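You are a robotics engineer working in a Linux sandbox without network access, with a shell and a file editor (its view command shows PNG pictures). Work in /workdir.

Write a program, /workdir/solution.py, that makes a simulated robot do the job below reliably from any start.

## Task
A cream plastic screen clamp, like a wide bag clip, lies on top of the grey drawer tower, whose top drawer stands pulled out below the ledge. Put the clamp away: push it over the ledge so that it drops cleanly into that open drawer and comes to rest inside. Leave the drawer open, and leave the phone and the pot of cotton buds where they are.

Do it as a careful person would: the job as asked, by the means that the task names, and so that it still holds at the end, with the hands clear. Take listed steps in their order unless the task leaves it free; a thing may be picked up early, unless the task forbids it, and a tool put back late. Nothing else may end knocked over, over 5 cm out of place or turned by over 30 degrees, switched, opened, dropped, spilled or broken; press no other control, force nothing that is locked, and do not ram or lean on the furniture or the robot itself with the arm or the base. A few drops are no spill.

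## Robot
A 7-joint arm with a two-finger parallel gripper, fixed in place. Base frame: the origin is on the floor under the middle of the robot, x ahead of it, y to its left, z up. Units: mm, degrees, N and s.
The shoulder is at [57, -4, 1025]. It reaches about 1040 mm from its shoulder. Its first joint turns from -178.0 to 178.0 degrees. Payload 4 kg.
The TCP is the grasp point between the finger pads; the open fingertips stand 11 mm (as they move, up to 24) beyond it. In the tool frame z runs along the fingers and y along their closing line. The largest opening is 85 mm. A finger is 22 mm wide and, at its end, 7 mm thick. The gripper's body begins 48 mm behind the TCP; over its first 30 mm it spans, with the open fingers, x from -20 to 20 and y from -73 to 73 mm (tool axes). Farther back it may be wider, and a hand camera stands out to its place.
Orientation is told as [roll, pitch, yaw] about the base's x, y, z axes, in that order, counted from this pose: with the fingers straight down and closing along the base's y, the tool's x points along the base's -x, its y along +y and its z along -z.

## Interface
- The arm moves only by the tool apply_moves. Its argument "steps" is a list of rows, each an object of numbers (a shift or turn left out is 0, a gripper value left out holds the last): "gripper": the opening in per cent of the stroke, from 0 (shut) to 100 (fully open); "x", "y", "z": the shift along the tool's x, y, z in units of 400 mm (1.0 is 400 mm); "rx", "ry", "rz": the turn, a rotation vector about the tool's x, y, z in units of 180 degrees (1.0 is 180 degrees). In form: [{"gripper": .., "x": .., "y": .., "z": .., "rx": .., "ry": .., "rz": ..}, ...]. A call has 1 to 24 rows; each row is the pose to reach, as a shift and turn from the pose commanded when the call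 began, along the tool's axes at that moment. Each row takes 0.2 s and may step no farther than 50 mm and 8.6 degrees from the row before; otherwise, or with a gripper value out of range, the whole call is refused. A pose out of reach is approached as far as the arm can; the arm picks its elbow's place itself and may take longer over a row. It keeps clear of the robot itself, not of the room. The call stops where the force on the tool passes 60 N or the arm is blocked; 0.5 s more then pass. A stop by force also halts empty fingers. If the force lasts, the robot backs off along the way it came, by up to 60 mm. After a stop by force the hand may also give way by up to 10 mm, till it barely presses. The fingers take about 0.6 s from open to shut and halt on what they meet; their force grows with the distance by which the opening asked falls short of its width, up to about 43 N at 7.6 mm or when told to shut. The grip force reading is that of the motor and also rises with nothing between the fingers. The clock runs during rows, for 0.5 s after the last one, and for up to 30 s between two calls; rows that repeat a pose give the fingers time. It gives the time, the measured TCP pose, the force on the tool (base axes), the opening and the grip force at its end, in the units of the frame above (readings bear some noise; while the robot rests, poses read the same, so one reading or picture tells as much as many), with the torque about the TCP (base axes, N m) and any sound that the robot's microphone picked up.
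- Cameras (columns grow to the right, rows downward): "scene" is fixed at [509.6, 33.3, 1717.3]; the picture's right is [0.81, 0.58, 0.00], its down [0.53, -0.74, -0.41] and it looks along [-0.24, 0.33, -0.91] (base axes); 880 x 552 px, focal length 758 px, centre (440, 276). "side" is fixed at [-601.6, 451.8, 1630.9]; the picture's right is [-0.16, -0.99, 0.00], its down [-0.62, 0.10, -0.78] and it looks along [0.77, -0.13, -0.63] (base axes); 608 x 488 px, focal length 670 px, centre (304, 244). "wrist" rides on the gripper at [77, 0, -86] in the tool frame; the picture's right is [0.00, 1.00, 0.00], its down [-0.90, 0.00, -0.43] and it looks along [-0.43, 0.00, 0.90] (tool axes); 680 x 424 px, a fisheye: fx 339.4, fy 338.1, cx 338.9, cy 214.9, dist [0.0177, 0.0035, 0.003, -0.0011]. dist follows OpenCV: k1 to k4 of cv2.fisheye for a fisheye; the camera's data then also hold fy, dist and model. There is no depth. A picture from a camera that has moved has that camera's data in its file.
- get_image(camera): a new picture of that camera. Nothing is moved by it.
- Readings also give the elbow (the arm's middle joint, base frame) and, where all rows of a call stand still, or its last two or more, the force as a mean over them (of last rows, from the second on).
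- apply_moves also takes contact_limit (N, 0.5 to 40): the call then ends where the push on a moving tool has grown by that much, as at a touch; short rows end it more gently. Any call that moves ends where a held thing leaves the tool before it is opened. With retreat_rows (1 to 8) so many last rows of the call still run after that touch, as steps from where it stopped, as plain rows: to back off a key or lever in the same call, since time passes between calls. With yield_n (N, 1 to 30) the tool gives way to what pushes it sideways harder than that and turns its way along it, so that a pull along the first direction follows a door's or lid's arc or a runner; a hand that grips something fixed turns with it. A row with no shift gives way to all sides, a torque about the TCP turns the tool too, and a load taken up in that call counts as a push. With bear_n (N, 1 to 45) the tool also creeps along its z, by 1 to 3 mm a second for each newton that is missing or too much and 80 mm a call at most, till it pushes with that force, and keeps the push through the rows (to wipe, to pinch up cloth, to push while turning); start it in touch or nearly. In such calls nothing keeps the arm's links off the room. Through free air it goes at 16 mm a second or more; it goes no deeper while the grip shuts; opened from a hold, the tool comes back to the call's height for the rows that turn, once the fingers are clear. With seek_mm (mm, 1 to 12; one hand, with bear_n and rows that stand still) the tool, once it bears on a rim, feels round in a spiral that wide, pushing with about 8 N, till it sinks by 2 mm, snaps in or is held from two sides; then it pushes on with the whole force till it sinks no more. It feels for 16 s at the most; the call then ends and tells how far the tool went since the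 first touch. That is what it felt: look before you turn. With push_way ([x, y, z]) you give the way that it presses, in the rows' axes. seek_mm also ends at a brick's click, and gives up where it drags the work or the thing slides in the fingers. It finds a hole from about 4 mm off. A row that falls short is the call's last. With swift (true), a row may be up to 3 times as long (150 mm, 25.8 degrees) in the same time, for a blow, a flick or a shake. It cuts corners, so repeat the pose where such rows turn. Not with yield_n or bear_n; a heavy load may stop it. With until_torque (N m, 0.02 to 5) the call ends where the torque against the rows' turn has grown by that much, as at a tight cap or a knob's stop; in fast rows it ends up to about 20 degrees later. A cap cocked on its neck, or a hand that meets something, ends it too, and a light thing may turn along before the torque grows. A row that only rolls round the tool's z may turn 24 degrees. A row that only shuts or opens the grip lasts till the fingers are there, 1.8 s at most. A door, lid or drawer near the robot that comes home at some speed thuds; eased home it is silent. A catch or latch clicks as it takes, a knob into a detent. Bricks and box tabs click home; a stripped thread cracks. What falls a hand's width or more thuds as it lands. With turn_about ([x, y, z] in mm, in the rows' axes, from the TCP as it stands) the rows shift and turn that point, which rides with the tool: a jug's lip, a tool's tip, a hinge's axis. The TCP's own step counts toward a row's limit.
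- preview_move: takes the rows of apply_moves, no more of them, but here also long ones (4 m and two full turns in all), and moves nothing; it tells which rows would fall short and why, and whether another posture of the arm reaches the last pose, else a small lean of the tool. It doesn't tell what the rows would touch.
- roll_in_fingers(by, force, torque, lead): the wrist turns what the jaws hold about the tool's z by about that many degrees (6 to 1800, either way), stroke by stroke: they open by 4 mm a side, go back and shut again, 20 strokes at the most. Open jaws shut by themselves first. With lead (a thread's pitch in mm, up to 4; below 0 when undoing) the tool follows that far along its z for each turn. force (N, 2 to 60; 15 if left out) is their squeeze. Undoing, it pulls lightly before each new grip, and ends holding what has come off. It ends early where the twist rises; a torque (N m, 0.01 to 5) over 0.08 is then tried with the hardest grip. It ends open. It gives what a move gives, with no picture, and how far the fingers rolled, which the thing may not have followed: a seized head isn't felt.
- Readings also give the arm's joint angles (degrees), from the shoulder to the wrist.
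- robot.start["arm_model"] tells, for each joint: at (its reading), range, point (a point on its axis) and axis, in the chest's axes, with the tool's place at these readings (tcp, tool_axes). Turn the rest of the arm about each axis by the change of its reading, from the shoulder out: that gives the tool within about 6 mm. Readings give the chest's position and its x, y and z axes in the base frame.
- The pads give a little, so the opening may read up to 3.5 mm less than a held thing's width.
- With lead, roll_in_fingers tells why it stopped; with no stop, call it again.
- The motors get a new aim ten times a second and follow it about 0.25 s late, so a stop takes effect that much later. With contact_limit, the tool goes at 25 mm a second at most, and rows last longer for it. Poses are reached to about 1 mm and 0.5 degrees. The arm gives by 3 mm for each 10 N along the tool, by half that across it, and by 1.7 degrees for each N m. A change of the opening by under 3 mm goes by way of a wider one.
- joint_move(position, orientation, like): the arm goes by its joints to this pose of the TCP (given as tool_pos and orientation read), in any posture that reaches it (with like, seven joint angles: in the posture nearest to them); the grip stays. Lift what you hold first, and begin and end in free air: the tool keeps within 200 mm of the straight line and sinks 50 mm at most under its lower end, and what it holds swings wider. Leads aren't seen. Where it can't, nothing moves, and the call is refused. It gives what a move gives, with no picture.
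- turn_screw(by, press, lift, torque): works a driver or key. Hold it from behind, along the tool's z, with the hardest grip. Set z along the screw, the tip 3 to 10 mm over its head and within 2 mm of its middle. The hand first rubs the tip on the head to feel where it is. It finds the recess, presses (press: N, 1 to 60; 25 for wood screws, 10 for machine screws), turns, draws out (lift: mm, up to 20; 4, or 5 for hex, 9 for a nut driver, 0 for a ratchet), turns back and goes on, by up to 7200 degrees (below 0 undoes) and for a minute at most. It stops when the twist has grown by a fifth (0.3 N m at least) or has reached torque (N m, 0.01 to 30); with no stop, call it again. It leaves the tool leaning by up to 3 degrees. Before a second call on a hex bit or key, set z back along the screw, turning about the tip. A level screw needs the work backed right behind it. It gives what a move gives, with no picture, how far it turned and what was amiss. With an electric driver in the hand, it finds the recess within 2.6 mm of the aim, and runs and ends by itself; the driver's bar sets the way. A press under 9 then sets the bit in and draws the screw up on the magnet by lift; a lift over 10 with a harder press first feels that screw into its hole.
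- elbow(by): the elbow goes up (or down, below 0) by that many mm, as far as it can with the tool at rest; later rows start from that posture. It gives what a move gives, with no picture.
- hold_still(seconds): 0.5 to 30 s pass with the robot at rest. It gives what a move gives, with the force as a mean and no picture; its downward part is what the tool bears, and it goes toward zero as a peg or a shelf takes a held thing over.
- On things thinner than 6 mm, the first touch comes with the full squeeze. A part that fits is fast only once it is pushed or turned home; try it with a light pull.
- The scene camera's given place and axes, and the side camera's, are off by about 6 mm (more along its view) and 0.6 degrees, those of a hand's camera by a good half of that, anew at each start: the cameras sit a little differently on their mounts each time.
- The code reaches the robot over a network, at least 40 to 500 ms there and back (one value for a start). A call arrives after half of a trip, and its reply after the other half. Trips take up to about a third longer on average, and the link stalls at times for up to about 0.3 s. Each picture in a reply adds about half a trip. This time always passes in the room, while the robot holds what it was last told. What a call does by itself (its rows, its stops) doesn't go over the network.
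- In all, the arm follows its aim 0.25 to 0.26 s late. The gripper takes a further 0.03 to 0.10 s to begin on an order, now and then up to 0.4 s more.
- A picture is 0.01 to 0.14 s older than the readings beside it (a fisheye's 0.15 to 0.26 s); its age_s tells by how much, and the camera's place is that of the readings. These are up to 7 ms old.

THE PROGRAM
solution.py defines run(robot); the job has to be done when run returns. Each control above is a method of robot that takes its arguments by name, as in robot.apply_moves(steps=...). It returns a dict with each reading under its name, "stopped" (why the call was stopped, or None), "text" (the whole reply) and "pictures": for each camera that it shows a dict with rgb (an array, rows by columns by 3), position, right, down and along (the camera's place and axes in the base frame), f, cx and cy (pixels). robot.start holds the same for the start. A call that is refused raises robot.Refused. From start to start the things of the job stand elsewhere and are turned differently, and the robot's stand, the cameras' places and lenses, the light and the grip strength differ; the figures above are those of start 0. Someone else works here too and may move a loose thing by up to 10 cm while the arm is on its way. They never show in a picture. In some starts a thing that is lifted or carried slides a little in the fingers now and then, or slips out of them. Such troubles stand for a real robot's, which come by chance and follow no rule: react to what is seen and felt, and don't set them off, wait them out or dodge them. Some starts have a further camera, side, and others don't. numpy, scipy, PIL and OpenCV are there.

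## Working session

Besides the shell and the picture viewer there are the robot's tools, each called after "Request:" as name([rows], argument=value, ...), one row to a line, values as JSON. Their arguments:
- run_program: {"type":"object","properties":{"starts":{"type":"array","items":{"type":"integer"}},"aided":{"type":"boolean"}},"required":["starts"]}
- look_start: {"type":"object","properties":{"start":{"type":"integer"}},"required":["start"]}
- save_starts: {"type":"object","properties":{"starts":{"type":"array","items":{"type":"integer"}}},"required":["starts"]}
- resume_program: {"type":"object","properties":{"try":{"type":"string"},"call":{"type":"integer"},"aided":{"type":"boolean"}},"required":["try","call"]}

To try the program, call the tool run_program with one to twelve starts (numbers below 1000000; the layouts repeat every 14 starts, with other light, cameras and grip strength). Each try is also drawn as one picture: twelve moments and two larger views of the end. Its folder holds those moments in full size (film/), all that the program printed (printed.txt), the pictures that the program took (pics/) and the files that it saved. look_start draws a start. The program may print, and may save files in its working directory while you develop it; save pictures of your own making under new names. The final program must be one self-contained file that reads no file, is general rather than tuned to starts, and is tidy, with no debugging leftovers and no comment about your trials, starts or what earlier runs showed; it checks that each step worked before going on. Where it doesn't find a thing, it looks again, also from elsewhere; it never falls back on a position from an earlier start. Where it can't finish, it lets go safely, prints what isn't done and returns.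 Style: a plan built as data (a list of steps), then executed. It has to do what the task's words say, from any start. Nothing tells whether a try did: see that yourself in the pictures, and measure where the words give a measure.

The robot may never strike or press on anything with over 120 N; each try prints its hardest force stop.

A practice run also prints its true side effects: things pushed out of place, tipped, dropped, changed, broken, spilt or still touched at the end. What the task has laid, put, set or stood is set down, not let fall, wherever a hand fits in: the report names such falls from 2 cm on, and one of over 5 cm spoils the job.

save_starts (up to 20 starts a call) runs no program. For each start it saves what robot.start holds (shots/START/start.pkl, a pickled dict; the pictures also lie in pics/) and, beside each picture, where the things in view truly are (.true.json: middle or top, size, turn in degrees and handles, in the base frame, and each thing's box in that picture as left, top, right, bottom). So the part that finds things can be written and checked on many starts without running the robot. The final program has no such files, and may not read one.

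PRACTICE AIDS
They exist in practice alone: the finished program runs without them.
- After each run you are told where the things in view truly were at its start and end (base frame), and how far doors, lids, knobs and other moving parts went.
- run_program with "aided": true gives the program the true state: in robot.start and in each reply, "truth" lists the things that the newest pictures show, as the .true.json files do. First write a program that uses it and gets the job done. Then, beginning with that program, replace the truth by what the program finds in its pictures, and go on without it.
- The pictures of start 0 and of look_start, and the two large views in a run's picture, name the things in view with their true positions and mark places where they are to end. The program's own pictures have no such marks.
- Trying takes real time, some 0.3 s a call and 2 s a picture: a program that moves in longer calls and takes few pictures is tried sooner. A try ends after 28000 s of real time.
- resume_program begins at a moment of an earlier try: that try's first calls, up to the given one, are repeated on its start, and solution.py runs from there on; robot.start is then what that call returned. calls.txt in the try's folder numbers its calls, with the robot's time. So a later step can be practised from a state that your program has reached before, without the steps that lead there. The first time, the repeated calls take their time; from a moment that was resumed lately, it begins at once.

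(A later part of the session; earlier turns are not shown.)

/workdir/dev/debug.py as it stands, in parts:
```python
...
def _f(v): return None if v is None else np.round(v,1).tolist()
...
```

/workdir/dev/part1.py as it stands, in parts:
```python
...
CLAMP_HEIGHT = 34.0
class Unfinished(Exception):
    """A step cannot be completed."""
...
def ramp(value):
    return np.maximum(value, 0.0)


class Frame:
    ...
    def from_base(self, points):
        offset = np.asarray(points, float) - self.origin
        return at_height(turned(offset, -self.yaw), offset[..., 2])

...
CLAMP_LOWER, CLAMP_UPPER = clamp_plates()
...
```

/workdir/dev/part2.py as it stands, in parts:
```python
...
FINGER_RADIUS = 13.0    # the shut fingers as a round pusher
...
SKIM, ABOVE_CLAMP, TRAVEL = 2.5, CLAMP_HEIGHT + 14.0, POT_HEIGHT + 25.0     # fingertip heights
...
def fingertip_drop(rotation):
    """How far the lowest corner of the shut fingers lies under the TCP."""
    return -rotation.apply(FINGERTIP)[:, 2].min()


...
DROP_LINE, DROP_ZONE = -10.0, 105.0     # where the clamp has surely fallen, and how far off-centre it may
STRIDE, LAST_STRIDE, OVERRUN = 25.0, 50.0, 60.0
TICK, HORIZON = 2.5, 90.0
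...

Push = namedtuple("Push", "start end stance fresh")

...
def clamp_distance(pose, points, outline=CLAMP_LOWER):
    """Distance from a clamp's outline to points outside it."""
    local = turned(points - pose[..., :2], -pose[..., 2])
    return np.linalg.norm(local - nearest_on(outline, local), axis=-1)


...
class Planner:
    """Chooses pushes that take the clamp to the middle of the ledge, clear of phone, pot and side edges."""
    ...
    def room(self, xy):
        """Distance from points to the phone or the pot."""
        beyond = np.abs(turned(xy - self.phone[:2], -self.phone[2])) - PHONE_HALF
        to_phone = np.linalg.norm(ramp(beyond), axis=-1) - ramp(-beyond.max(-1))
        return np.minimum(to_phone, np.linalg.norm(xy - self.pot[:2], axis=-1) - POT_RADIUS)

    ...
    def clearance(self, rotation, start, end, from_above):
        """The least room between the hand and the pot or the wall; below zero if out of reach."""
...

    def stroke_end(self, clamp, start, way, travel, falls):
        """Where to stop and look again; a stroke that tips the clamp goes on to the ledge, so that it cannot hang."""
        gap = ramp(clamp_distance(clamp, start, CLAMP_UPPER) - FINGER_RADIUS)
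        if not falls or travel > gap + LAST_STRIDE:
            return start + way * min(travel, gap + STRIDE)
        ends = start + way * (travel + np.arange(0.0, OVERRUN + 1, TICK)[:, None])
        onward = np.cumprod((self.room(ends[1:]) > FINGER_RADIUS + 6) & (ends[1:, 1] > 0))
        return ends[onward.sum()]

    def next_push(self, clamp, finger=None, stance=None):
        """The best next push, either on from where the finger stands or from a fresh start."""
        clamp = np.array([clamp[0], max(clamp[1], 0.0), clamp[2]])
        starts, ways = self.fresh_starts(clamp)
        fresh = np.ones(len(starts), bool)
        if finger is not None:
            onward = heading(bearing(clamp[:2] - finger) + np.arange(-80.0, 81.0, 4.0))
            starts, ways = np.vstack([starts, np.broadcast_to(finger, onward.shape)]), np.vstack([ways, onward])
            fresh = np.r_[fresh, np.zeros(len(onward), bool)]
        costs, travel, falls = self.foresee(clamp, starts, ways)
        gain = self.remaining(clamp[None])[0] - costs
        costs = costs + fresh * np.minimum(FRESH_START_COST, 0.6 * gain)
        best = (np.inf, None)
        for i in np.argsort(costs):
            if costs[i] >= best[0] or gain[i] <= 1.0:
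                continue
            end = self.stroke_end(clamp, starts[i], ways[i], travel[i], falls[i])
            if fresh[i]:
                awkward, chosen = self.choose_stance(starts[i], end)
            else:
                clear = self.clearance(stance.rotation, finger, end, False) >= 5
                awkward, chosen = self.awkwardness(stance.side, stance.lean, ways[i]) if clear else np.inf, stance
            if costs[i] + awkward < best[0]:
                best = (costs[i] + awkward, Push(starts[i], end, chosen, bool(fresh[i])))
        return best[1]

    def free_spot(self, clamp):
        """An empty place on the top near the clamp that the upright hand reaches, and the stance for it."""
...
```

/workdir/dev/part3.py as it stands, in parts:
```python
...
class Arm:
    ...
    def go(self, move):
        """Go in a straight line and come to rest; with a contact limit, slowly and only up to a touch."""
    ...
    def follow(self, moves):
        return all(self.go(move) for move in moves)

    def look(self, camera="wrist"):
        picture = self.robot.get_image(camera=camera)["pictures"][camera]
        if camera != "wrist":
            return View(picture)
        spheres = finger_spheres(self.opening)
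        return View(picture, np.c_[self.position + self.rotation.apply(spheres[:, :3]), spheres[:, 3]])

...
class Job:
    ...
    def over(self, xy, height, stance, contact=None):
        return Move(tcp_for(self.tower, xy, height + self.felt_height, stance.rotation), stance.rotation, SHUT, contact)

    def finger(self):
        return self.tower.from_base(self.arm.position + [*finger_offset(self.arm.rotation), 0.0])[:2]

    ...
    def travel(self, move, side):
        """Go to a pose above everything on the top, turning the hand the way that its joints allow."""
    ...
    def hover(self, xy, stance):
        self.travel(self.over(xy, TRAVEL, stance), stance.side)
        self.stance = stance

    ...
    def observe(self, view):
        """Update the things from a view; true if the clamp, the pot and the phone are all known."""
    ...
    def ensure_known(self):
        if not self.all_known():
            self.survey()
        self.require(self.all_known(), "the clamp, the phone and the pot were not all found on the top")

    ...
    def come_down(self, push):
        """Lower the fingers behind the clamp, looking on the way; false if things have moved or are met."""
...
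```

```bash
cd /workdir && cat dev/part3.py && cat dev/debug.py
```

```text
# ---------------------------------------------------------------------------- the arm

POINTING_DOWN = Rotation.from_euler("y", 180.0, degrees=True)
OPEN, SHUT = 100.0, 0.0


class Arm:
    """Moves the hand to poses of the base frame and takes pictures."""

    def __init__(self, robot):
        self.robot, self.thudded = robot, False
        self.note(robot.start)
        self.aim = (self.position, self.rotation)
        camera = robot.start["pictures"]["wrist"]
        self.eye = self.rotation.inv().apply(camera["position"] - self.position)
        gaze = self.rotation.inv().apply(camera["along"])
        self.pitch = np.degrees(np.arctan2(-gaze[0], gaze[2]))

    def note(self, reply):
        self.position = np.array(reply["tool_pos"], float)
        self.rotation = Rotation.from_euler("xyz", reply["orientation"], degrees=True) * POINTING_DOWN
        self.opening, self.stopped = reply["width"], reply["stopped"]
        self.thudded |= "thud" in reply["text"]

    def arrived(self, move):
        """Whether the hand got there; if not, later rows count from where it is."""
        there = (not self.stopped and np.linalg.norm(self.position - move.position) < 6
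                 and (self.rotation.inv() * move.rotation).magnitude() < np.radians(3))
        self.aim = (move.position, move.rotation) if there else (self.position, self.rotation)
        return there

    def swing(self, move):
        """Go by the joints, into a posture with the elbow up and the first joint facing the work."""
        like = [float(bearing(move.position - SHOULDER)), 25.0, 0.0, 65.0, -20.0, 95.0, 95.0]
        orientation = (move.rotation * POINTING_DOWN.inv()).as_euler("xyz", degrees=True)
        try:
            self.robot.joint_move(position=move.position.tolist(), orientation=orientation.tolist(), like=like)
        except self.robot.Refused:
            return False
        self.note(self.robot.hold_still(seconds=0.5))
        return self.arrived(move)

    def go(self, move):
        """Go in a straight line and come to rest; with a contact limit, slowly and only up to a touch."""
        position, rotation = self.aim
        shift = rotation.inv().apply(move.position - (self.position if move.contact else position))
        turn = (rotation.inv() * move.rotation).as_rotvec(degrees=True)
        stride = 4.0 if move.contact else 30.0
        count = int(np.clip(np.ceil(max(np.linalg.norm(shift) / stride, np.linalg.norm(turn) / 6.5)), 1, 22))
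        rows = []
        for share in np.minimum(np.arange(1, count + 3) / count, 1.0):
            row = dict(zip(("x", "y", "z", "rx", "ry", "rz"), (share * np.r_[shift / 400, turn / 180]).tolist()))
            rows.append(row if move.gripper is None else dict(row, gripper=move.gripper))
        limit = {"contact_limit": move.contact} if move.contact else {}
        self.note(self.robot.apply_moves(steps=rows, **limit))
        return self.arrived(move)

    def follow(self, moves):
        return all(self.go(move) for move in moves)

    def look(self, camera="wrist"):
        picture = self.robot.get_image(camera=camera)["pictures"][camera]
        if camera != "wrist":
            return View(picture)
        spheres = finger_spheres(self.opening)
        return View(picture, np.c_[self.position + self.rotation.apply(spheres[:, :3]), spheres[:, 3]])

    def viewpoint(self, target, distance, side):
        """The pose from which the hand's camera looks at a point, as steeply as the arm's reach allows."""
        for lean in np.arange(0.0, 50.0, 3.0):
            rotation = hand_rotation(side, lean, bearing(SHOULDER - target), self.pitch)
            eye = target - distance * rotation.apply([-np.sin(np.radians(self.pitch)), 0, np.cos(np.radians(self.pitch))])
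            position = eye - rotation.apply(self.eye)
            if in_reach(position, rotation, spare=35.0):
                return Move(position, rotation, OPEN)
        raise Unfinished("the tower is out of the arm's reach")


# ---------------------------------------------------------------------------- the job

CLEAR_CONTRAST, TOP_CONTRAST = 0.58, 0.28
FIRST_LOOKS = np.array([[-90.0, 0.0], [10.0, 90.0]])     # from the clamp, outward and to the left
VIEW_DISTANCE = 360.0
DRAWER_TARGETS = [(70.0, -130.0), (-40.0, -130.0)]
TOP_TARGETS = [(0.0, 130.0), (0.0, 40.0), (0.0, 250.0), (90.0, 170.0), (-90.0, 170.0)]
MOST_PUSHES = 60


class Job:
    """What is known of the scene, and the steps of the job."""

    def __init__(self, robot):
        self.robot, self.arm = robot, Arm(robot)
        self.tower = self.clamp = self.pot = self.phone = None
        self.felt_height = 0.0      # of the top by touch, counted from its height in the pictures
        self.stance = None          # while the hand works over the top with its fingers shut
        self.drawer_length, self.drawer_views = None, []

    # Moving about

    def require(self, done, trouble):
        if not done:
            raise Unfinished(f"{trouble} ({self.arm.stopped})" if self.arm.stopped else trouble)

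    def over(self, xy, height, stance, contact=None):
        return Move(tcp_for(self.tower, xy, height + self.felt_height, stance.rotation), stance.rotation, SHUT, contact)

    def finger(self):
        return self.tower.from_base(self.arm.position + [*finger_offset(self.arm.rotation), 0.0])[:2]

    def rise(self):
        """Lift the fingers straight up until they are higher than the pot."""
        if self.stance is not None:
            position, rotation = self.arm.aim
            height = self.over(self.finger(), TRAVEL, self.stance).position[2]
            if position[2] < height - 10:
                for _ in range(3):
                    if self.arm.go(Move(np.r_[position[:2], height], rotation)):
                        break
                    position = position + [*heading(bearing(SHOULDER - position)) * 10, 0]
                self.require(self.arm.position[2] > height - 15, "the hand could not rise from the top")

    def travel(self, move, side):
        """Go to a pose above everything on the top, turning the hand the way that its joints allow."""
        self.rise()
        moves, start_side = [move], self.stance.side if self.stance else self.tower.yaw + 180.0
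        if abs(side - start_side) > 110:
            middle = self.tower.to_base([0.0, 60.0, TRAVEL + FINGER_REACH + 5])
            moves.insert(0, Move(middle, hand_rotation((side + start_side) / 2)))
        self.require(self.arm.follow(moves) or self.arm.go(move), "the hand did not get to its place above the tower")

    def hover(self, xy, stance):
        self.travel(self.over(xy, TRAVEL, stance), stance.side)
        self.stance = stance

    def view_from(self, move):
        self.travel(move, self.tower.yaw + 180.0)
        self.stance = None
        return self.arm.look()

    def overview(self, target):
        return self.arm.viewpoint(self.tower.to_base([*target, 0.0]), VIEW_DISTANCE, self.tower.yaw + 180.0)

    # Keeping track of the things

    def shows(self, view, pose, faces, z):
        """Whether a thing at that pose would be in plain view."""
        points = np.vstack([placed(face, pose) for face in faces]) * [0.9, 0.9, 1] + [*0.1 * pose[:2], z]
        return view.sample(self.tower.to_base(points[None]))[2].mean() > 0.8

    def updated(self, known, fit, view, faces, z):
        """A thing's pose after a look: as seen, unknown if its place is empty, and else as before."""
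        if fit.contrast > CLEAR_CONTRAST + 0.1 and fit.seen > (0.5 if known is None else 0.75):
            return fit.pose
        if known is None or np.linalg.norm(fit.pose[:2] - known[:2]) < 25 or not self.shows(view, known, faces, z):
            return known
        return None

    def observe(self, view):
        """Update the things from a view; true if the clamp, the pot and the phone are all known."""
        if self.tower.from_base(view.eye)[2] > POT_HEIGHT + 80:
            self.pot = self.updated(self.pot, find_pot(view, self.tower), view, LID_FACES, POT_HEIGHT)
        self.phone = self.updated(self.phone, find_phone(view, self.tower, self.pot), view, PHONE_FACES, PHONE_HEIGHT)
        fit = find_clamp(view, self.tower, self.pot, self.phone)
        overhangs = fit.pose[1] < 45
        if fit.contrast > CLEAR_CONTRAST + 0.8 * ramp(0.4 - fit.seen) and fit.seen > (0.22 if overhangs else 0.45):
            self.clamp = fit.pose
        elif self.clamp is not None and self.shows(view, self.clamp, CLAMP_FACES, 0.0):
            self.clamp = None
        return self.all_known()

    def all_known(self):
        return not (self.clamp is None or self.pot is None or self.phone is None)

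    def places(self):
        return np.array([self.clamp[:2], self.pot[:2], self.phone[:2]])

    def survey(self):
        """Look over the top from one place after another, until all is found or the clamp was heard to fall."""
        for target in TOP_TARGETS:
            if self.observe(self.view_from(self.overview(target))) or (self.clamp is None and self.arm.thudded):
                return

    def ensure_known(self):
        if not self.all_known():
            self.survey()
        self.require(self.all_known(), "the clamp, the phone and the pot were not all found on the top")

    # The steps

    def clamp_sightings(self):
        """Places at which the clamp seems to be, seen by every camera and then from further lookouts."""
        cameras = sorted(self.robot.start["pictures"])
        for lookout in (None, 70.0, 40.0, 10.0):
            if lookout is not None:
                side, eye = lookout + 90.0, SHOULDER + [*heading(lookout) * 330.0, 150.0]
                if not self.arm.swing(Move(eye, hand_rotation(side, 20.0, lookout + 180.0, self.arm.pitch))):
                    continue
            for camera in cameras:
                contrast, place = spot_clamp(self.arm.look(camera))
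                if contrast > 0.9 * CLEAR_CONTRAST:
                    yield place

    def find_tower(self):
        """Look at the place of the clamp from two sides, and fit the tower's top to both views."""
        for place in self.clamp_sightings():
            outward = bearing(place - SHOULDER)
            first, second = (self.arm.viewpoint(place + [*offset, 0.0], VIEW_DISTANCE + 30, outward + 90.0)
                             for offset in turned(FIRST_LOOKS, outward))
            if not self.arm.swing(first):
                continue
            views = [self.arm.look()]
            self.arm.go(second)
            views.append(self.arm.look())
            self.tower, contrast = refine_top(views, search_top(views, place))
            if contrast > TOP_CONTRAST:
                return
        raise Unfinished("the tower with the clamp on it was not found")

    def find_drawer(self):
        for target in DRAWER_TARGETS:
            move = self.overview(target)
            self.drawer_views.append((move, self.view_from(move)))
        views = [view for _, view in self.drawer_views] + [self.view_from(self.overview(TOP_TARGETS[0]))]
        self.tower, contrast = refine_top(views, self.tower)
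        self.require(contrast > TOP_CONTRAST, "the edges of the tower's top were not seen clearly")
        contrast, self.drawer_length = drawer_fit(views, self.tower)
        self.require(contrast > 0.15 and self.drawer_length > 110, "no open drawer was seen under the ledge")
        self.pot = self.phone = None
        for view in views:
            self.observe(view)
        self.ensure_known()

    def feel_top(self):
        """Touch the top lightly at an empty place, to learn its exact height."""
        for _ in range(4):
            spot, stance = Planner(self.tower, self.pot, self.phone).free_spot(self.clamp)
            self.hover(spot, stance)
            if not self.observe(self.arm.look()):
                self.ensure_known()
                continue
            planner = Planner(self.tower, self.pot, self.phone)
            if np.linalg.norm(spot - self.clamp[:2]) < 75 or planner.room(spot) < 25 \
                    or planner.clearance(stance.rotation, spot, spot, True) < 10:
                continue
            self.arm.follow([self.over(spot, ABOVE_CLAMP, stance), self.over(spot, -15.0, stance, contact=3.0)])
            height = self.tower.from_base(self.arm.position)[2] - fingertip_drop(self.arm.rotation)
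            if self.arm.stopped and abs(height) < 12:
                self.felt_height = height
                return
        raise Unfinished("the top was not felt where it was seen")

    def come_down(self, push):
        """Lower the fingers behind the clamp, looking on the way; false if things have moved or are met."""
        before = self.places()
        self.hover(push.start, push.stance)
        for height, contact in ((ABOVE_CLAMP, None), (SKIM, 4.0)):
            if not self.observe(self.arm.look()) or np.abs(self.places() - before).max() > 12:
                return False
            if clamp_distance(self.clamp, push.start) < FINGER_RADIUS + APPROACH_GAP / 2:
                return False
            if not self.arm.go(self.over(push.start, height, push.stance, contact)):
                return False
        return True

    def push_clamp(self):
        """Push in short strokes, looking after each one, until the clamp has left the top."""
        down = False
        for _ in range(MOST_PUSHES):
            if not self.all_known():
                down = False
                self.survey()
                if self.clamp is None:
                    return
                self.ensure_known()
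            self.arm.thudded = False
            planner = Planner(self.tower, self.pot, self.phone)
            push = planner.next_push(self.clamp, self.finger() if down else None, self.stance)
            self.require(push, "there is no way to push the clamp on without touching the phone or the pot")
            if push.fresh:
                down = self.come_down(push)
            else:
                down = self.arm.go(self.over(push.end, SKIM, push.stance, contact=6.0))
                self.clamp = None
            if not self.arm.thudded:
                self.observe(self.arm.look())
        raise Unfinished("the clamp did not reach the ledge")

    def check_drawer(self):
        """Compare the drawer with the earlier views of it; if the clamp does not show, look once more."""
        for _ in range(2):
            place = find_fallen([(before, self.view_from(move)) for move, before in self.drawer_views], self.tower)
            if place is not None:
                x, y, z = place
                inside = abs(x) < DRAWER_HALF_WIDTH and y > -self.drawer_length and 0.5 < -z / DRAWER_DEPTH < 1.7
                if inside:
                    return
        raise Unfinished("the clamp has left the top, but was not seen inside the drawer")

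    def withdraw(self):
        """Leave the hand open and well above the tower."""
        if self.stance is not None:
            self.view_from(self.overview(DRAWER_TARGETS[-1]))


def run(robot):
    job = Job(robot)
    plan = [("find the tower", job.find_tower),
            ("find the open drawer and the things on the top", job.find_drawer),
            ("feel the height of the top", job.feel_top),
            ("push the clamp over the ledge", job.push_clamp),
            ("check that the clamp lies in the drawer", job.check_drawer)]
    for index, (_, step) in enumerate(plan):
        try:
            step()
        except (Unfinished, robot.Refused) as trouble:
            print(f"Stopped: {trouble}. Not done: " + "; ".join(name for name, _ in plan[index:]) + ".")
            break
    else:
        print("The clamp lies in the open drawer.")
    try:
        job.withdraw()
    except (Unfinished, robot.Refused) as trouble:
        print(f"The hand could not withdraw: {trouble}.")


# ======== development wrapper
import pickle, traceback
_run=run; _L=[]; _S={}; _out=open('dbg.txt','w')
def _p(*a): print(*a,file=_out,flush=True)
def _f(v): return None if v is None else np.round(v,1).tolist()
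def _wrap(obj,name,after):
    f=getattr(obj,name) if obj else globals()[name]
    def g(*a,**k):
        r=f(*a,**k); after(r,*a,**k); return r
    if obj: setattr(obj,name,g)
    else: globals()[name]=g
class _R:
    def __init__(s,r): s.r=r; s.start=r.start; s.Refused=r.Refused
    def __getattr__(s,n):
        def g(**k):
            r=getattr(s.r,n)(**k)
            if n=='get_image':
                _S['truth']=r.get('truth'); _L.append(dict(cam=k['camera'],pic=r['pictures'][k['camera']],truth=r.get('truth'),r=_S.get('r',s.start),step=_S.get('step'),tower=(lambda t:t and (t.origin,t.yaw))(_S['job'].tower)))
            else:
                _S['r']={a:b for a,b in r.items() if a not in('pictures','truth')}
                ex=[l for l in r['text'].split('\n') if not l.startswith(('t:','tool_pos','orient','contact_f','ft_','width','grasp_','joint','elbow','chest'))]
                _p('   ',n,r['t'],r['tool_pos'],'h%.1f'%(r['tool_pos'][2]-880-fingertip_drop(Rotation.from_euler('xyz',r['orientation'],degrees=True)*POINTING_DOWN)),'F',r['contact_force'],'J',np.int32(r['joint angles']).tolist(),[e[:110] for e in ex] or '')
            return r
        return g
def _obs(r,job,view):
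    t=[t for t in _S.get('truth') or [] if t['name']=='screen clamp']; e=None
    if t and job.clamp is not None:
        c=t[0]; p=np.array(c['centre'],float); p[:2]+=turned(np.array([0,-5.5]),c['yaw'])
        e=job.clamp-np.r_[job.tower.from_base(p)[:2],c['yaw']-job.tower.yaw]; e[2]=wrapped(e[2])
    _p('obs',len(_L)-1,'clamp',_f(job.clamp),'err',_f(e),'tilt',t and t[0]['tilt'],'pot',_f(job.pot),'phone',_f(job.phone),_S.pop('fits',''))
def _fit(r,*a,**k): _S['fits']=_S.get('fits','')+' %.2f/%.2f'%r[1:]
_wrap(Job,'observe',_obs); _wrap(None,'find_thing',_fit)
_wrap(Job,'__init__',lambda r,j,rb:_S.update(job=j))
_wrap(None,'spot_clamp',lambda r,v:_p('spot',r))
_wrap(None,'refine_top',lambda r,v,t:_p('top',_f(t.origin),_f(r[0].origin),_f(r[0].yaw),round(r[1],2)))
_wrap(None,'find_fallen',lambda r,*a:_p('check',_f(r)))
_wrap(None,'drawer_fit',lambda r,v,t:_p('drawer',r))
_wrap(Job,'feel_top',lambda r,j:_p('felt',_f(j.felt_height),_f(j.felt_height+j.tower.origin[2])))
_wrap(Planner,'next_push',lambda r,*a:_p('push',r and (_f(r.start),_f(r.end),'side',_f(r.stance.side),'lean',_f(np.degrees(np.arccos(min(1,-r.stance.rotation.apply([0,0,1])[2])))),'fresh'*r.fresh)))
for _n in ('find_tower','find_drawer','feel_top','push_clamp','check_drawer'):
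    def _mk(f,n):
        def g(j): _S['step']=n; _p('==',n); return f(j)
        return g
    setattr(Job,_n,_mk(getattr(Job,_n),_n))
def run(robot):
    try: _run(_R(robot))
    finally: pickle.dump(_L,open('log.pkl','wb'))
```

```bash
cd /workdir && cat dev/load.py && cat dev/t_fall.py && cat dev/t_plan.py && cat dev/sum.py && cat dev/t_cab.py && ls runs | tail -30
```

```text
import sys,pickle,glob
exec(''.join(open(f'/workdir/dev/part{i}.py').read() for i in (1,2,3)))
def mkview(l):
    r=l['r']
    if l['cam']!='wrist': return View(l['pic'])
    R=Rotation.from_euler('xyz',r['orientation'],degrees=True)*POINTING_DOWN; sp=finger_spheres(r['width'])
    return View(l['pic'],np.c_[np.array(r['tool_pos'])+R.apply(sp[:,:3]),sp[:,3]])
def load(name): return pickle.load(open(f'/workdir/runs/{name}/log.pkl','rb'))
exec(open('/workdir/dev/load.py').read())
import time,os
ims=[]
for n in sys.argv[1:]:
  for d in sorted(glob.glob(f'/workdir/runs/{n}*')):
    L=load(os.path.basename(d)); b=[l for l in L if l['step']=='find_drawer'][:2]; a=[l for l in L if l['step']=='check_drawer'][:2]
    if len(a)<2: continue
    T=Frame(*a[0]['tower']); t0=time.time()
    if n.startswith('007'): a=a[::-1]
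    pairs=[(mkview(x),mkview(y)) for x,y in zip(b,a)]
    r=find_fallen(pairs,T); rr=find_fallen([p[::-1] for p in pairs],T)
    c=[t for l in a for t in (l['truth'] or []) if t['name']=='screen clamp']
    print(os.path.basename(d),None if r is None else np.round(r),'true',c and (T.from_base(c[0]['centre']).round(),c[0]['tilt']),'reverse',rr,'%.1fs'%(time.time()-t0))
    row=[]
    for p in pairs:
        B,A=(Sheet(v,T,np.array([0,-50.]),260,2.,-205) for v in p)
        row+=[np.dstack([np.uint8(np.clip(np.exp(A.bright)*1.3,0,255))]*3)[::-1],np.uint8(np.clip(np.dstack([(A.bright-B.bright)*400+128,(A.bright-B.bright)*400+128,(A.yellow-B.yellow)*800+128]),0,255))[::-1]]
    ims.append(np.hstack(row))
ims=ims[:8]
if len(ims)>4: ims+=[ims[0]*0]*(8-len(ims)); cv2.imwrite('/tmp/a.png',np.hstack([np.vstack(ims[:4]),np.vstack(ims[4:])]))
else: cv2.imwrite('/tmp/a.png',np.vstack(ims))
import sys,time,json; 
exec(open('/workdir/dev/part1.py').read()+open('/workdir/dev/part2.py').read())
def episode(T,clamp,pot,phone,rng,draw=None):
    P=Planner(T,pot+np.r_[rng.normal(0,2,2),0],phone+np.r_[rng.normal(0,2,2),0]); Pt=Planner.__new__(Planner); Pt.pot,Pt.phone=pot,phone
    mu=rng.uniform(.2,1.2); bias=rng.normal(0,2.5,2); rad=rng.uniform(11,15)
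    finger=st=None; nf=0; minroom=r0=Pt.clamp_room(clamp); minb=b0=P.brink(clamp); leans=[]
    for k in range(40):
        p=P.next_push(clamp+np.r_[bias+rng.normal(0,.7,2),rng.normal(0,1.5)],finger,st)
        if p is None: return 'stuck',k,nf,minroom,minb,clamp,leans
        nf+=p.fresh; st=p.stance
        if p.fresh: leans.append(round(np.degrees(np.arccos(min(1,-st.rotation.apply([0,0,1])[2])))))
        L=np.linalg.norm(p.end-p.start); w=(p.end-p.start)/L
        if draw is not None:
            cv2.polylines(draw,[px(placed(CLAMP_LOWER,clamp))],True,(0,140,200),1); cv2.line(draw,tuple(px(p.start).tolist()),tuple(px(p.end).tolist()),(0,0,255),1)
            if p.fresh: cv2.circle(draw,tuple(px(p.start).tolist()),8,(0,0,255),1)
        for d in np.arange(0,L,.7):
            clamp=nudged(clamp,p.start+d*w,w,rad,mu)
            minroom=min(minroom,Pt.clamp_room(clamp)); minb=min(minb,P.brink(clamp))
            if inside_top(clamp)<0:
                return ('ok' if clamp[1]<0 and abs(clamp[0])<110 and minroom>min(0,r0-2) else 'BAD'),k+1,nf,minroom,minb,clamp,leans
        finger=p.end
    return 'slow',k,nf,minroom,minb,clamp,leans
def px(p): return np.int32(np.stack([p[...,0]*.6+150,270-p[...,1]*.6],-1))
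def canvas(pot,phone):
    im=np.full((310,300,3),255,'u1'); cv2.polylines(im,[px(CORNERS*195+TOP_MIDDLE)],True,(0,0,0)); cv2.fillPoly(im,[px(placed(PHONE_FACES[0],phone))],(60,60,60)); cv2.fillPoly(im,[px(placed(LID_FACES[0],pot))],(80,160,220)); return im
LAY=[((314,343),(468,476,35),(342,592)),((350,307),(557,296,1),(470,463)),((385,343),(537,373,21),(454,550)),((350,378),(517,388,46),(408,521)),((420,378),(533,348,-8),(537,538)),((420,378),(621,344,-134),(449,492)),((350,378),(484,340,167),(400,530)),((314,343),(511,333,177),(343,456)),((385,343),(462,326,165),(427,577)),((385,343),(568,352,-3),(440,590)),((385,343),(517,355,8),(500,543)),((420,378),(567,359,161),(465,508)),((350,378),(468,351,-40),(384,620)),((350,307),(525,280,-33),(397,440))]
def layout(i):
    D,c,ph=LAY[i]; T=Frame([*D,880],-45).moved([0,8,0])
    cl=np.r_[T.from_base([*(np.array(c[:2])+turned(np.array([0,-5.5]),c[2])),0])[:2],c[2]+45]
    return T,cl,np.array([100,248,0.]),np.r_[T.from_base([*ph,0])[:2],14]
if __name__=='__main__':
    rng=np.random.default_rng(int(sys.argv[2])); ims=[]; from collections import Counter; C=Counter(); t0=time.time(); N=int(sys.argv[3]); ks=[]
    for i in range(N):
        T,cl,pot,ph=layout(i%14)
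        if sys.argv[1]!='0':
            Pt=Planner.__new__(Planner); Pt.pot,Pt.phone=pot,ph
            while True:
                c=cl+np.r_[heading(rng.uniform(0,360))*rng.uniform(30,100),rng.uniform(-180,180)]
                if inside_top(c)>18 and Pt.clamp_room(c)>8: cl=c; break
        im=canvas(pot,ph); r=episode(T,cl,pot,ph,rng,im); C[r[0]]+=1; ks.append(r[1:3])
        cv2.putText(im,f'{i} {r[0]} {r[1]} {r[2]} {r[6]}',(5,20),0,.45,(0,0,0))
        if N<=15 or r[0]!='ok' or r[2]>3: ims.append(im); print(i,cl.round(),r[0],r[1:3],'room %.0f brink %.0f'%r[3:5],r[5].round(),r[6])
    print(C,np.mean(ks,0),'%.1fs/step'%((time.time()-t0)/np.sum(ks,0)[0]))
    ims=(ims+[np.zeros((310,300,3),'u1')]*15)[:15]
    cv2.imwrite('/tmp/a.png',np.vstack([np.hstack(ims[k*5:k*5+5]) for k in range(3)]))
import sys,glob,re
for d in sorted(glob.glob(f'/workdir/runs/{sys.argv[1]}_*')):
    t=open(d+'/dbg.txt').read().split('\n')
    print('##',d.split('/')[-1],'|',' '.join(re.sub(r'np.float\d+|array','',l)[:70] for l in t if l.startswith(('drawer','felt','check'))),'top',[l.split()[-1] for l in t if l.startswith('top')])
    errs=[eval(re.search(r'err (\[.*?\]|None)',l)[1]) for l in t if l.startswith('obs')]
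    errs=[e for e in errs if e]
    cl=[(l.split()[1],l.split()[-1],'None' in l.split('err')[0]) for l in t if l.startswith('obs')]
    print('  maxerr',[max(abs(e[k]) for e in errs) for k in range(3)] if errs else None,'pushes',sum(l.startswith('push') for l in t),'fresh',[re.search(r'lean., ([\d.]+)',l)[1] for l in t if "'fresh'" in l],'last',[re.search(r'clamp (\[.*?\])',l)[1] for l in t if l.startswith('obs') and 'clamp [' in l][-1:])
    print('  min found',min([c[1] for c in cl if not c[2]] or ['-']),'missed',[c[:2] for c in cl if c[2]])
    for l in t:
        m=re.search(r"\] (\[.*)$",l.split(' J ')[-1]) if l.startswith('    ') else None
        if m:
            ex=[e for e in eval(m[1]) if not e.startswith(('mean force',))]
            if ex and not ('as much as was asked' in ex[0] and l.split('F')[0].split(',')[-1].strip(' ]').startswith(('903','904'))): print('   ',l.split('F')[0].strip(),ex)
exec(open('/workdir/dev/load.py').read())
import os,re
for n in sys.argv[1:]:
  for d in sorted(glob.glob(f'/workdir/runs/{n}*')):
    L=load(os.path.basename(d))
    if not any(l['step']=='check_drawer' for l in L): continue
    D=[t for l in L for t in l['truth'] if 'inside' in t['name']][0]['top']; T=Frame([D[0],D[1],880],-45).moved([0,8,0])
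    def cabs(step): return sorted({(*T.from_base(t['centre']).round().tolist(),t.get('yaw')) for l in L if l['step']==step for t in l['truth'] if 'cable' in t['name']})
    b,a=cabs('find_drawer'),cabs('check_drawer')
    last=[re.search(r'clamp (\[.*?\])',l)[1] for l in open(d+'/dbg.txt') if l.startswith('obs') and 'clamp [' in l][-1]
    c=[t for l in L[-2:] for t in l['truth'] if t['name']=='screen clamp']
    print(os.path.basename(d),'last',last,'lands',c and T.from_base(c[0]['centre']).round(),'changed',[x for x in a if not any(np.abs(np.array(x)-y).max()<2.5 for y in b)])
print(b)
004_start2
005_start2
006_start0
006_start2
006_start5
006_start8
007_start0
007_start11
007_start2
007_start5
007_start6
007_start8
008_start0
008_start1
008_start11
008_start3
008_start5
008_start6
008_start7
008_start8
009_start28
009_start30
009_start31
009_start32
009_start33
009_start35
009_start37
009_start38
009_start40
009_start41
```

```bash
cd /workdir && cp -r dev dev_bak_009 && python3 - <<'E'
import re
def sub(path, old, new):
    s=open(path).read(); assert s.count(old)==1,(path,old,s.count(old)); open(path,'w').write(s.replace(old,new))
p='dev/part2.py'
sub(p,'STRIDE, LAST_STRIDE, OVERRUN = 25.0, 50.0, 60.0','STRIDE, LAST_STRIDE, FOLLOW_THROUGH = 25.0, 50.0, 12.0')
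sub(p,'Push = namedtuple("Push", "start end stance fresh")','Push = namedtuple("Push", "start way length stance fresh last")')
s=open(p).read()
a=s.index('    def stroke_end('); b=s.index('    def next_push(')
s=s[:a]+s[b:]
open(p,'w').write(s)
sub(p,'''            end = self.stroke_end(clamp, starts[i], ways[i], travel[i], falls[i])
''','''            gap = ramp(clamp_distance(clamp, starts[i], CLAMP_UPPER) - FINGER_RADIUS)
            last = falls[i] and travel[i] <= gap + LAST_STRIDE
            length = travel[i] if last else min(travel[i], gap + STRIDE)
            end = starts[i] + ways[i] * (length + last * FOLLOW_THROUGH)
''')
sub(p,'Push(starts[i], end, chosen, bool(fresh[i])))','Push(starts[i], ways[i], length, chosen, fresh[i], last))')
p='dev/part3.py'
sub(p,'''    def push_clamp(self):''','''    def stroke(self, push):
        """Push slowly, true if the fingers stay down; after the last stroke they ease up, so that the clamp can tip."""
        done = self.arm.go(self.over(push.start + push.length * push.way, SKIM, push.stance, contact=6.0))
        self.clamp = None
        if push.last:
            self.arm.go(self.over(self.finger() + FOLLOW_THROUGH * push.way, CLAMP_HEIGHT - 6, push.stance, contact=6.0))
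        elif not self.arm.thudded:
            self.observe(self.arm.look())
        return done and not push.last

    def push_clamp(self):''')
sub(p,'''            if push.fresh:
                down = self.come_down(push)
            else:
                down = self.arm.go(self.over(push.end, SKIM, push.stance, contact=6.0))
                self.clamp = None
            if not self.arm.thudded:
                self.observe(self.arm.look())
''','''            down = self.come_down(push) if push.fresh else self.stroke(push)
''')
sub(p,'''            if not self.arm.go(self.over(push.start, height, push.stance, contact)):
                return False
        return True
''','''            if not self.arm.go(self.over(push.start, height, push.stance, contact)):
                self.observe(self.arm.look())
                return False
        return self.observe(self.arm.look())
''')
s=open(p).read()
a=s.index('    def feel_top('); b=s.index('    def come_down(')
s=s[:a]+'''    def is_empty(self, spot, stance):
        """Look down from over a place of the top; true if nothing lies near it."""
        self.hover(spot, stance)
        if not self.observe(self.arm.look()):
            self.ensure_known()
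            return False
        planner = Planner(self.tower, self.pot, self.phone)
        return (np.linalg.norm(spot - self.clamp[:2]) > 75 and planner.room(spot) > 25
                and planner.clearance(stance.rotation, spot, spot, True) > 10)

    def feel_top(self):
        """Touch the top lightly at an empty place, to learn its exact height."""
        for _ in range(6):
            spot, stance = Planner(self.tower, self.pot, self.phone).free_spot(self.clamp)
            if self.is_empty(spot, stance):
                self.arm.follow([self.over(spot, ABOVE_CLAMP, stance), self.over(spot, -25.0, stance, contact=3.0)])
                height = self.tower.from_base(self.arm.position)[2] - fingertip_drop(self.arm.rotation)
                if self.arm.stopped and abs(height) < 22 and self.is_empty(spot, stance):
                    self.felt_height = height
                    return
        raise Unfinished("the top was not felt where it was seen")

'''+s[b:]
open(p,'w').write(s)
sub('dev/debug.py',"(_f(r.start),_f(r.end),'side'","(_f(r.start),_f(r.start+r.length*r.way),'LAST'*int(r.last),'side'")
sub('dev/debug.py',"'fresh'*r.fresh","'fresh'*int(r.fresh)")
sub('dev/t_plan.py',"L=np.linalg.norm(p.end-p.start); w=(p.end-p.start)/L","L=p.length+8*p.last; w=p.way; pend=p.start+L*w")
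s=open('dev/t_plan.py').read().replace('p.end','pend'); open('dev/t_plan.py','w').write(s)
E
python3 dev/t_plan.py 0 1 14; python3 dev/t_fall.py 007 008 009
```

```text
0 [ 20. 194.  80.] ok (9, np.int64(2)) room 17 brink 84 [-36.  -0.  20.] [22, 0]
1 [158. 127.  46.] ok (7, np.int64(2)) room 60 brink 37 [45. -0. 25.] [8, 0]
2 [ 91. 118.  66.] ok (7, np.int64(1)) room 46 brink 85 [ 8. -0. 32.] [15]
3 [117. 117.  91.] ok (6, np.int64(1)) room 41 brink 53 [ 64.  -0. 197.] [8]
4 [104.  46.  37.] ok (4, np.int64(1)) room 85 brink 47 [20. -0.  8.] [8]
5 [161. 110. -89.] ok (7, np.int64(2)) room 29 brink 34 [ 63.  -0. -16.] [15, 8]
6 [119.  65. 212.] ok (5, np.int64(1)) room 58 brink 54 [  8.  -0. 194.] [0]
7 [143. 128. 222.] ok (7, np.int64(2)) room 19 brink 52 [ 57.  -1. 186.] [0, 0]
8 [ 64.  39. 210.] ok (2, np.int64(1)) room 132 brink 54 [ 66.  -0. 195.] [0]
9 [127. 124.  42.] ok (6, np.int64(2)) room 60 brink 66 [54. -0. 25.] [8, 0]
10 [89. 91. 53.] ok (5, np.int64(1)) room 79 brink 78 [ 5. -0. 22.] [8]
11 [115.  87. 206.] ok (4, np.int64(2)) room 49 brink 31 [ 89.  -0. 199.] [8, 8]
12 [103.  51.   5.] ok (3, np.int64(1)) room 131 brink 44 [67. -0. 20.] [0]
13 [144.  91.  12.] ok (5, np.int64(1)) room 70 brink 32 [78. -0. 18.] [0]
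Counter({'ok': 14}) [5.5        1.42857143] 0.2s/step
007_start11 [  38.  -96. -204.] true (array([  35.,  -97., -195.]), 46) reverse None 0.2s
007_start2 [ -21.  -29. -195.] true (array([ -24.,  -23., -203.]), 0) reverse None 0.2s
007_start6 [  82.  -29. -208.] true (array([  85.,  -25., -201.]), 143) reverse None 0.2s
008_start0 [ -29.  -64. -196.] true (array([ -30.,  -65., -189.]), 101) reverse None 0.2s
008_start1 [ 103. -108. -202.] true (array([  97., -105., -205.]), 37) reverse None 0.2s
008_start11 [  42.  -36. -210.] true (array([  45.,  -35., -206.]), 143) reverse None 0.2s
008_start3 [  55.  -29. -212.] true (array([  58.,  -30., -209.]), 143) reverse None 0.2s
008_start5 [  20.  -66. -197.] true (array([  22.,  -65., -186.]), 145) reverse None 0.2s
008_start6 [ -28.  -69. -207.] true (array([ -27.,  -74., -205.]), 0) reverse None 0.2s
008_start7 [   2.  -58. -202.] true (array([  -2.,  -60., -202.]), 149) reverse None 0.2s
008_start8 [  93.  -91. -207.] true (array([  91.,  -85., -205.]), 143) reverse None 0.2s
009_start28 [ -28.  -62. -207.] true (array([ -30.,  -66., -197.]), 143) reverse None 0.2s
009_start30 [  99.    5. -209.] true (array([ 101.,    2., -206.]), 143) reverse None 0.2s
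009_start31 [ -26.  -81. -205.] true (array([ -27.,  -75., -196.]), 143) reverse None 0.2s
009_start32 [   5.   -8. -207.] true (array([  10.,  -12., -205.]), 143) reverse None 0.2s
009_start33 [ -83.  -49. -195.] true (array([ -87.,  -47., -190.]), 101) reverse None 0.2s
009_start35 [  13.  -69. -214.] true (array([  19.,  -68., -204.]), 143) reverse None 0.2s
009_start37 [  45.   11. -219.] true (array([  44.,    9., -205.]), 143) reverse None 0.2s
009_start38 [  52. -153. -109.] true (array([  39., -148., -177.]), 0) reverse None 0.2s
009_start40 [  48.   14. -208.] true (array([  49.,   19., -199.]), 143) reverse None 0.2s
009_start41 [ 127. -148. -211.] true (array([ 122., -143., -196.]), 0) reverse None 0.2s
```

```bash
cd /workdir && python3 dev/t_fall.py 009_start38 009_start41 009_start33 008_start1
```

```text
009_start38 [  52. -153. -109.] true (array([  39., -148., -177.]), 0) reverse None 0.1s
009_start41 [ 127. -148. -211.] true (array([ 122., -143., -196.]), 0) reverse None 0.1s
009_start33 [ -83.  -49. -195.] true (array([ -87.,  -47., -190.]), 101) reverse None 0.1s
008_start1 [ 103. -108. -202.] true (array([  97., -105., -205.]), 37) reverse None 0.1s
008_start11 [  42.  -36. -210.] true (array([  45.,  -35., -206.]), 143) reverse None 0.1s
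```

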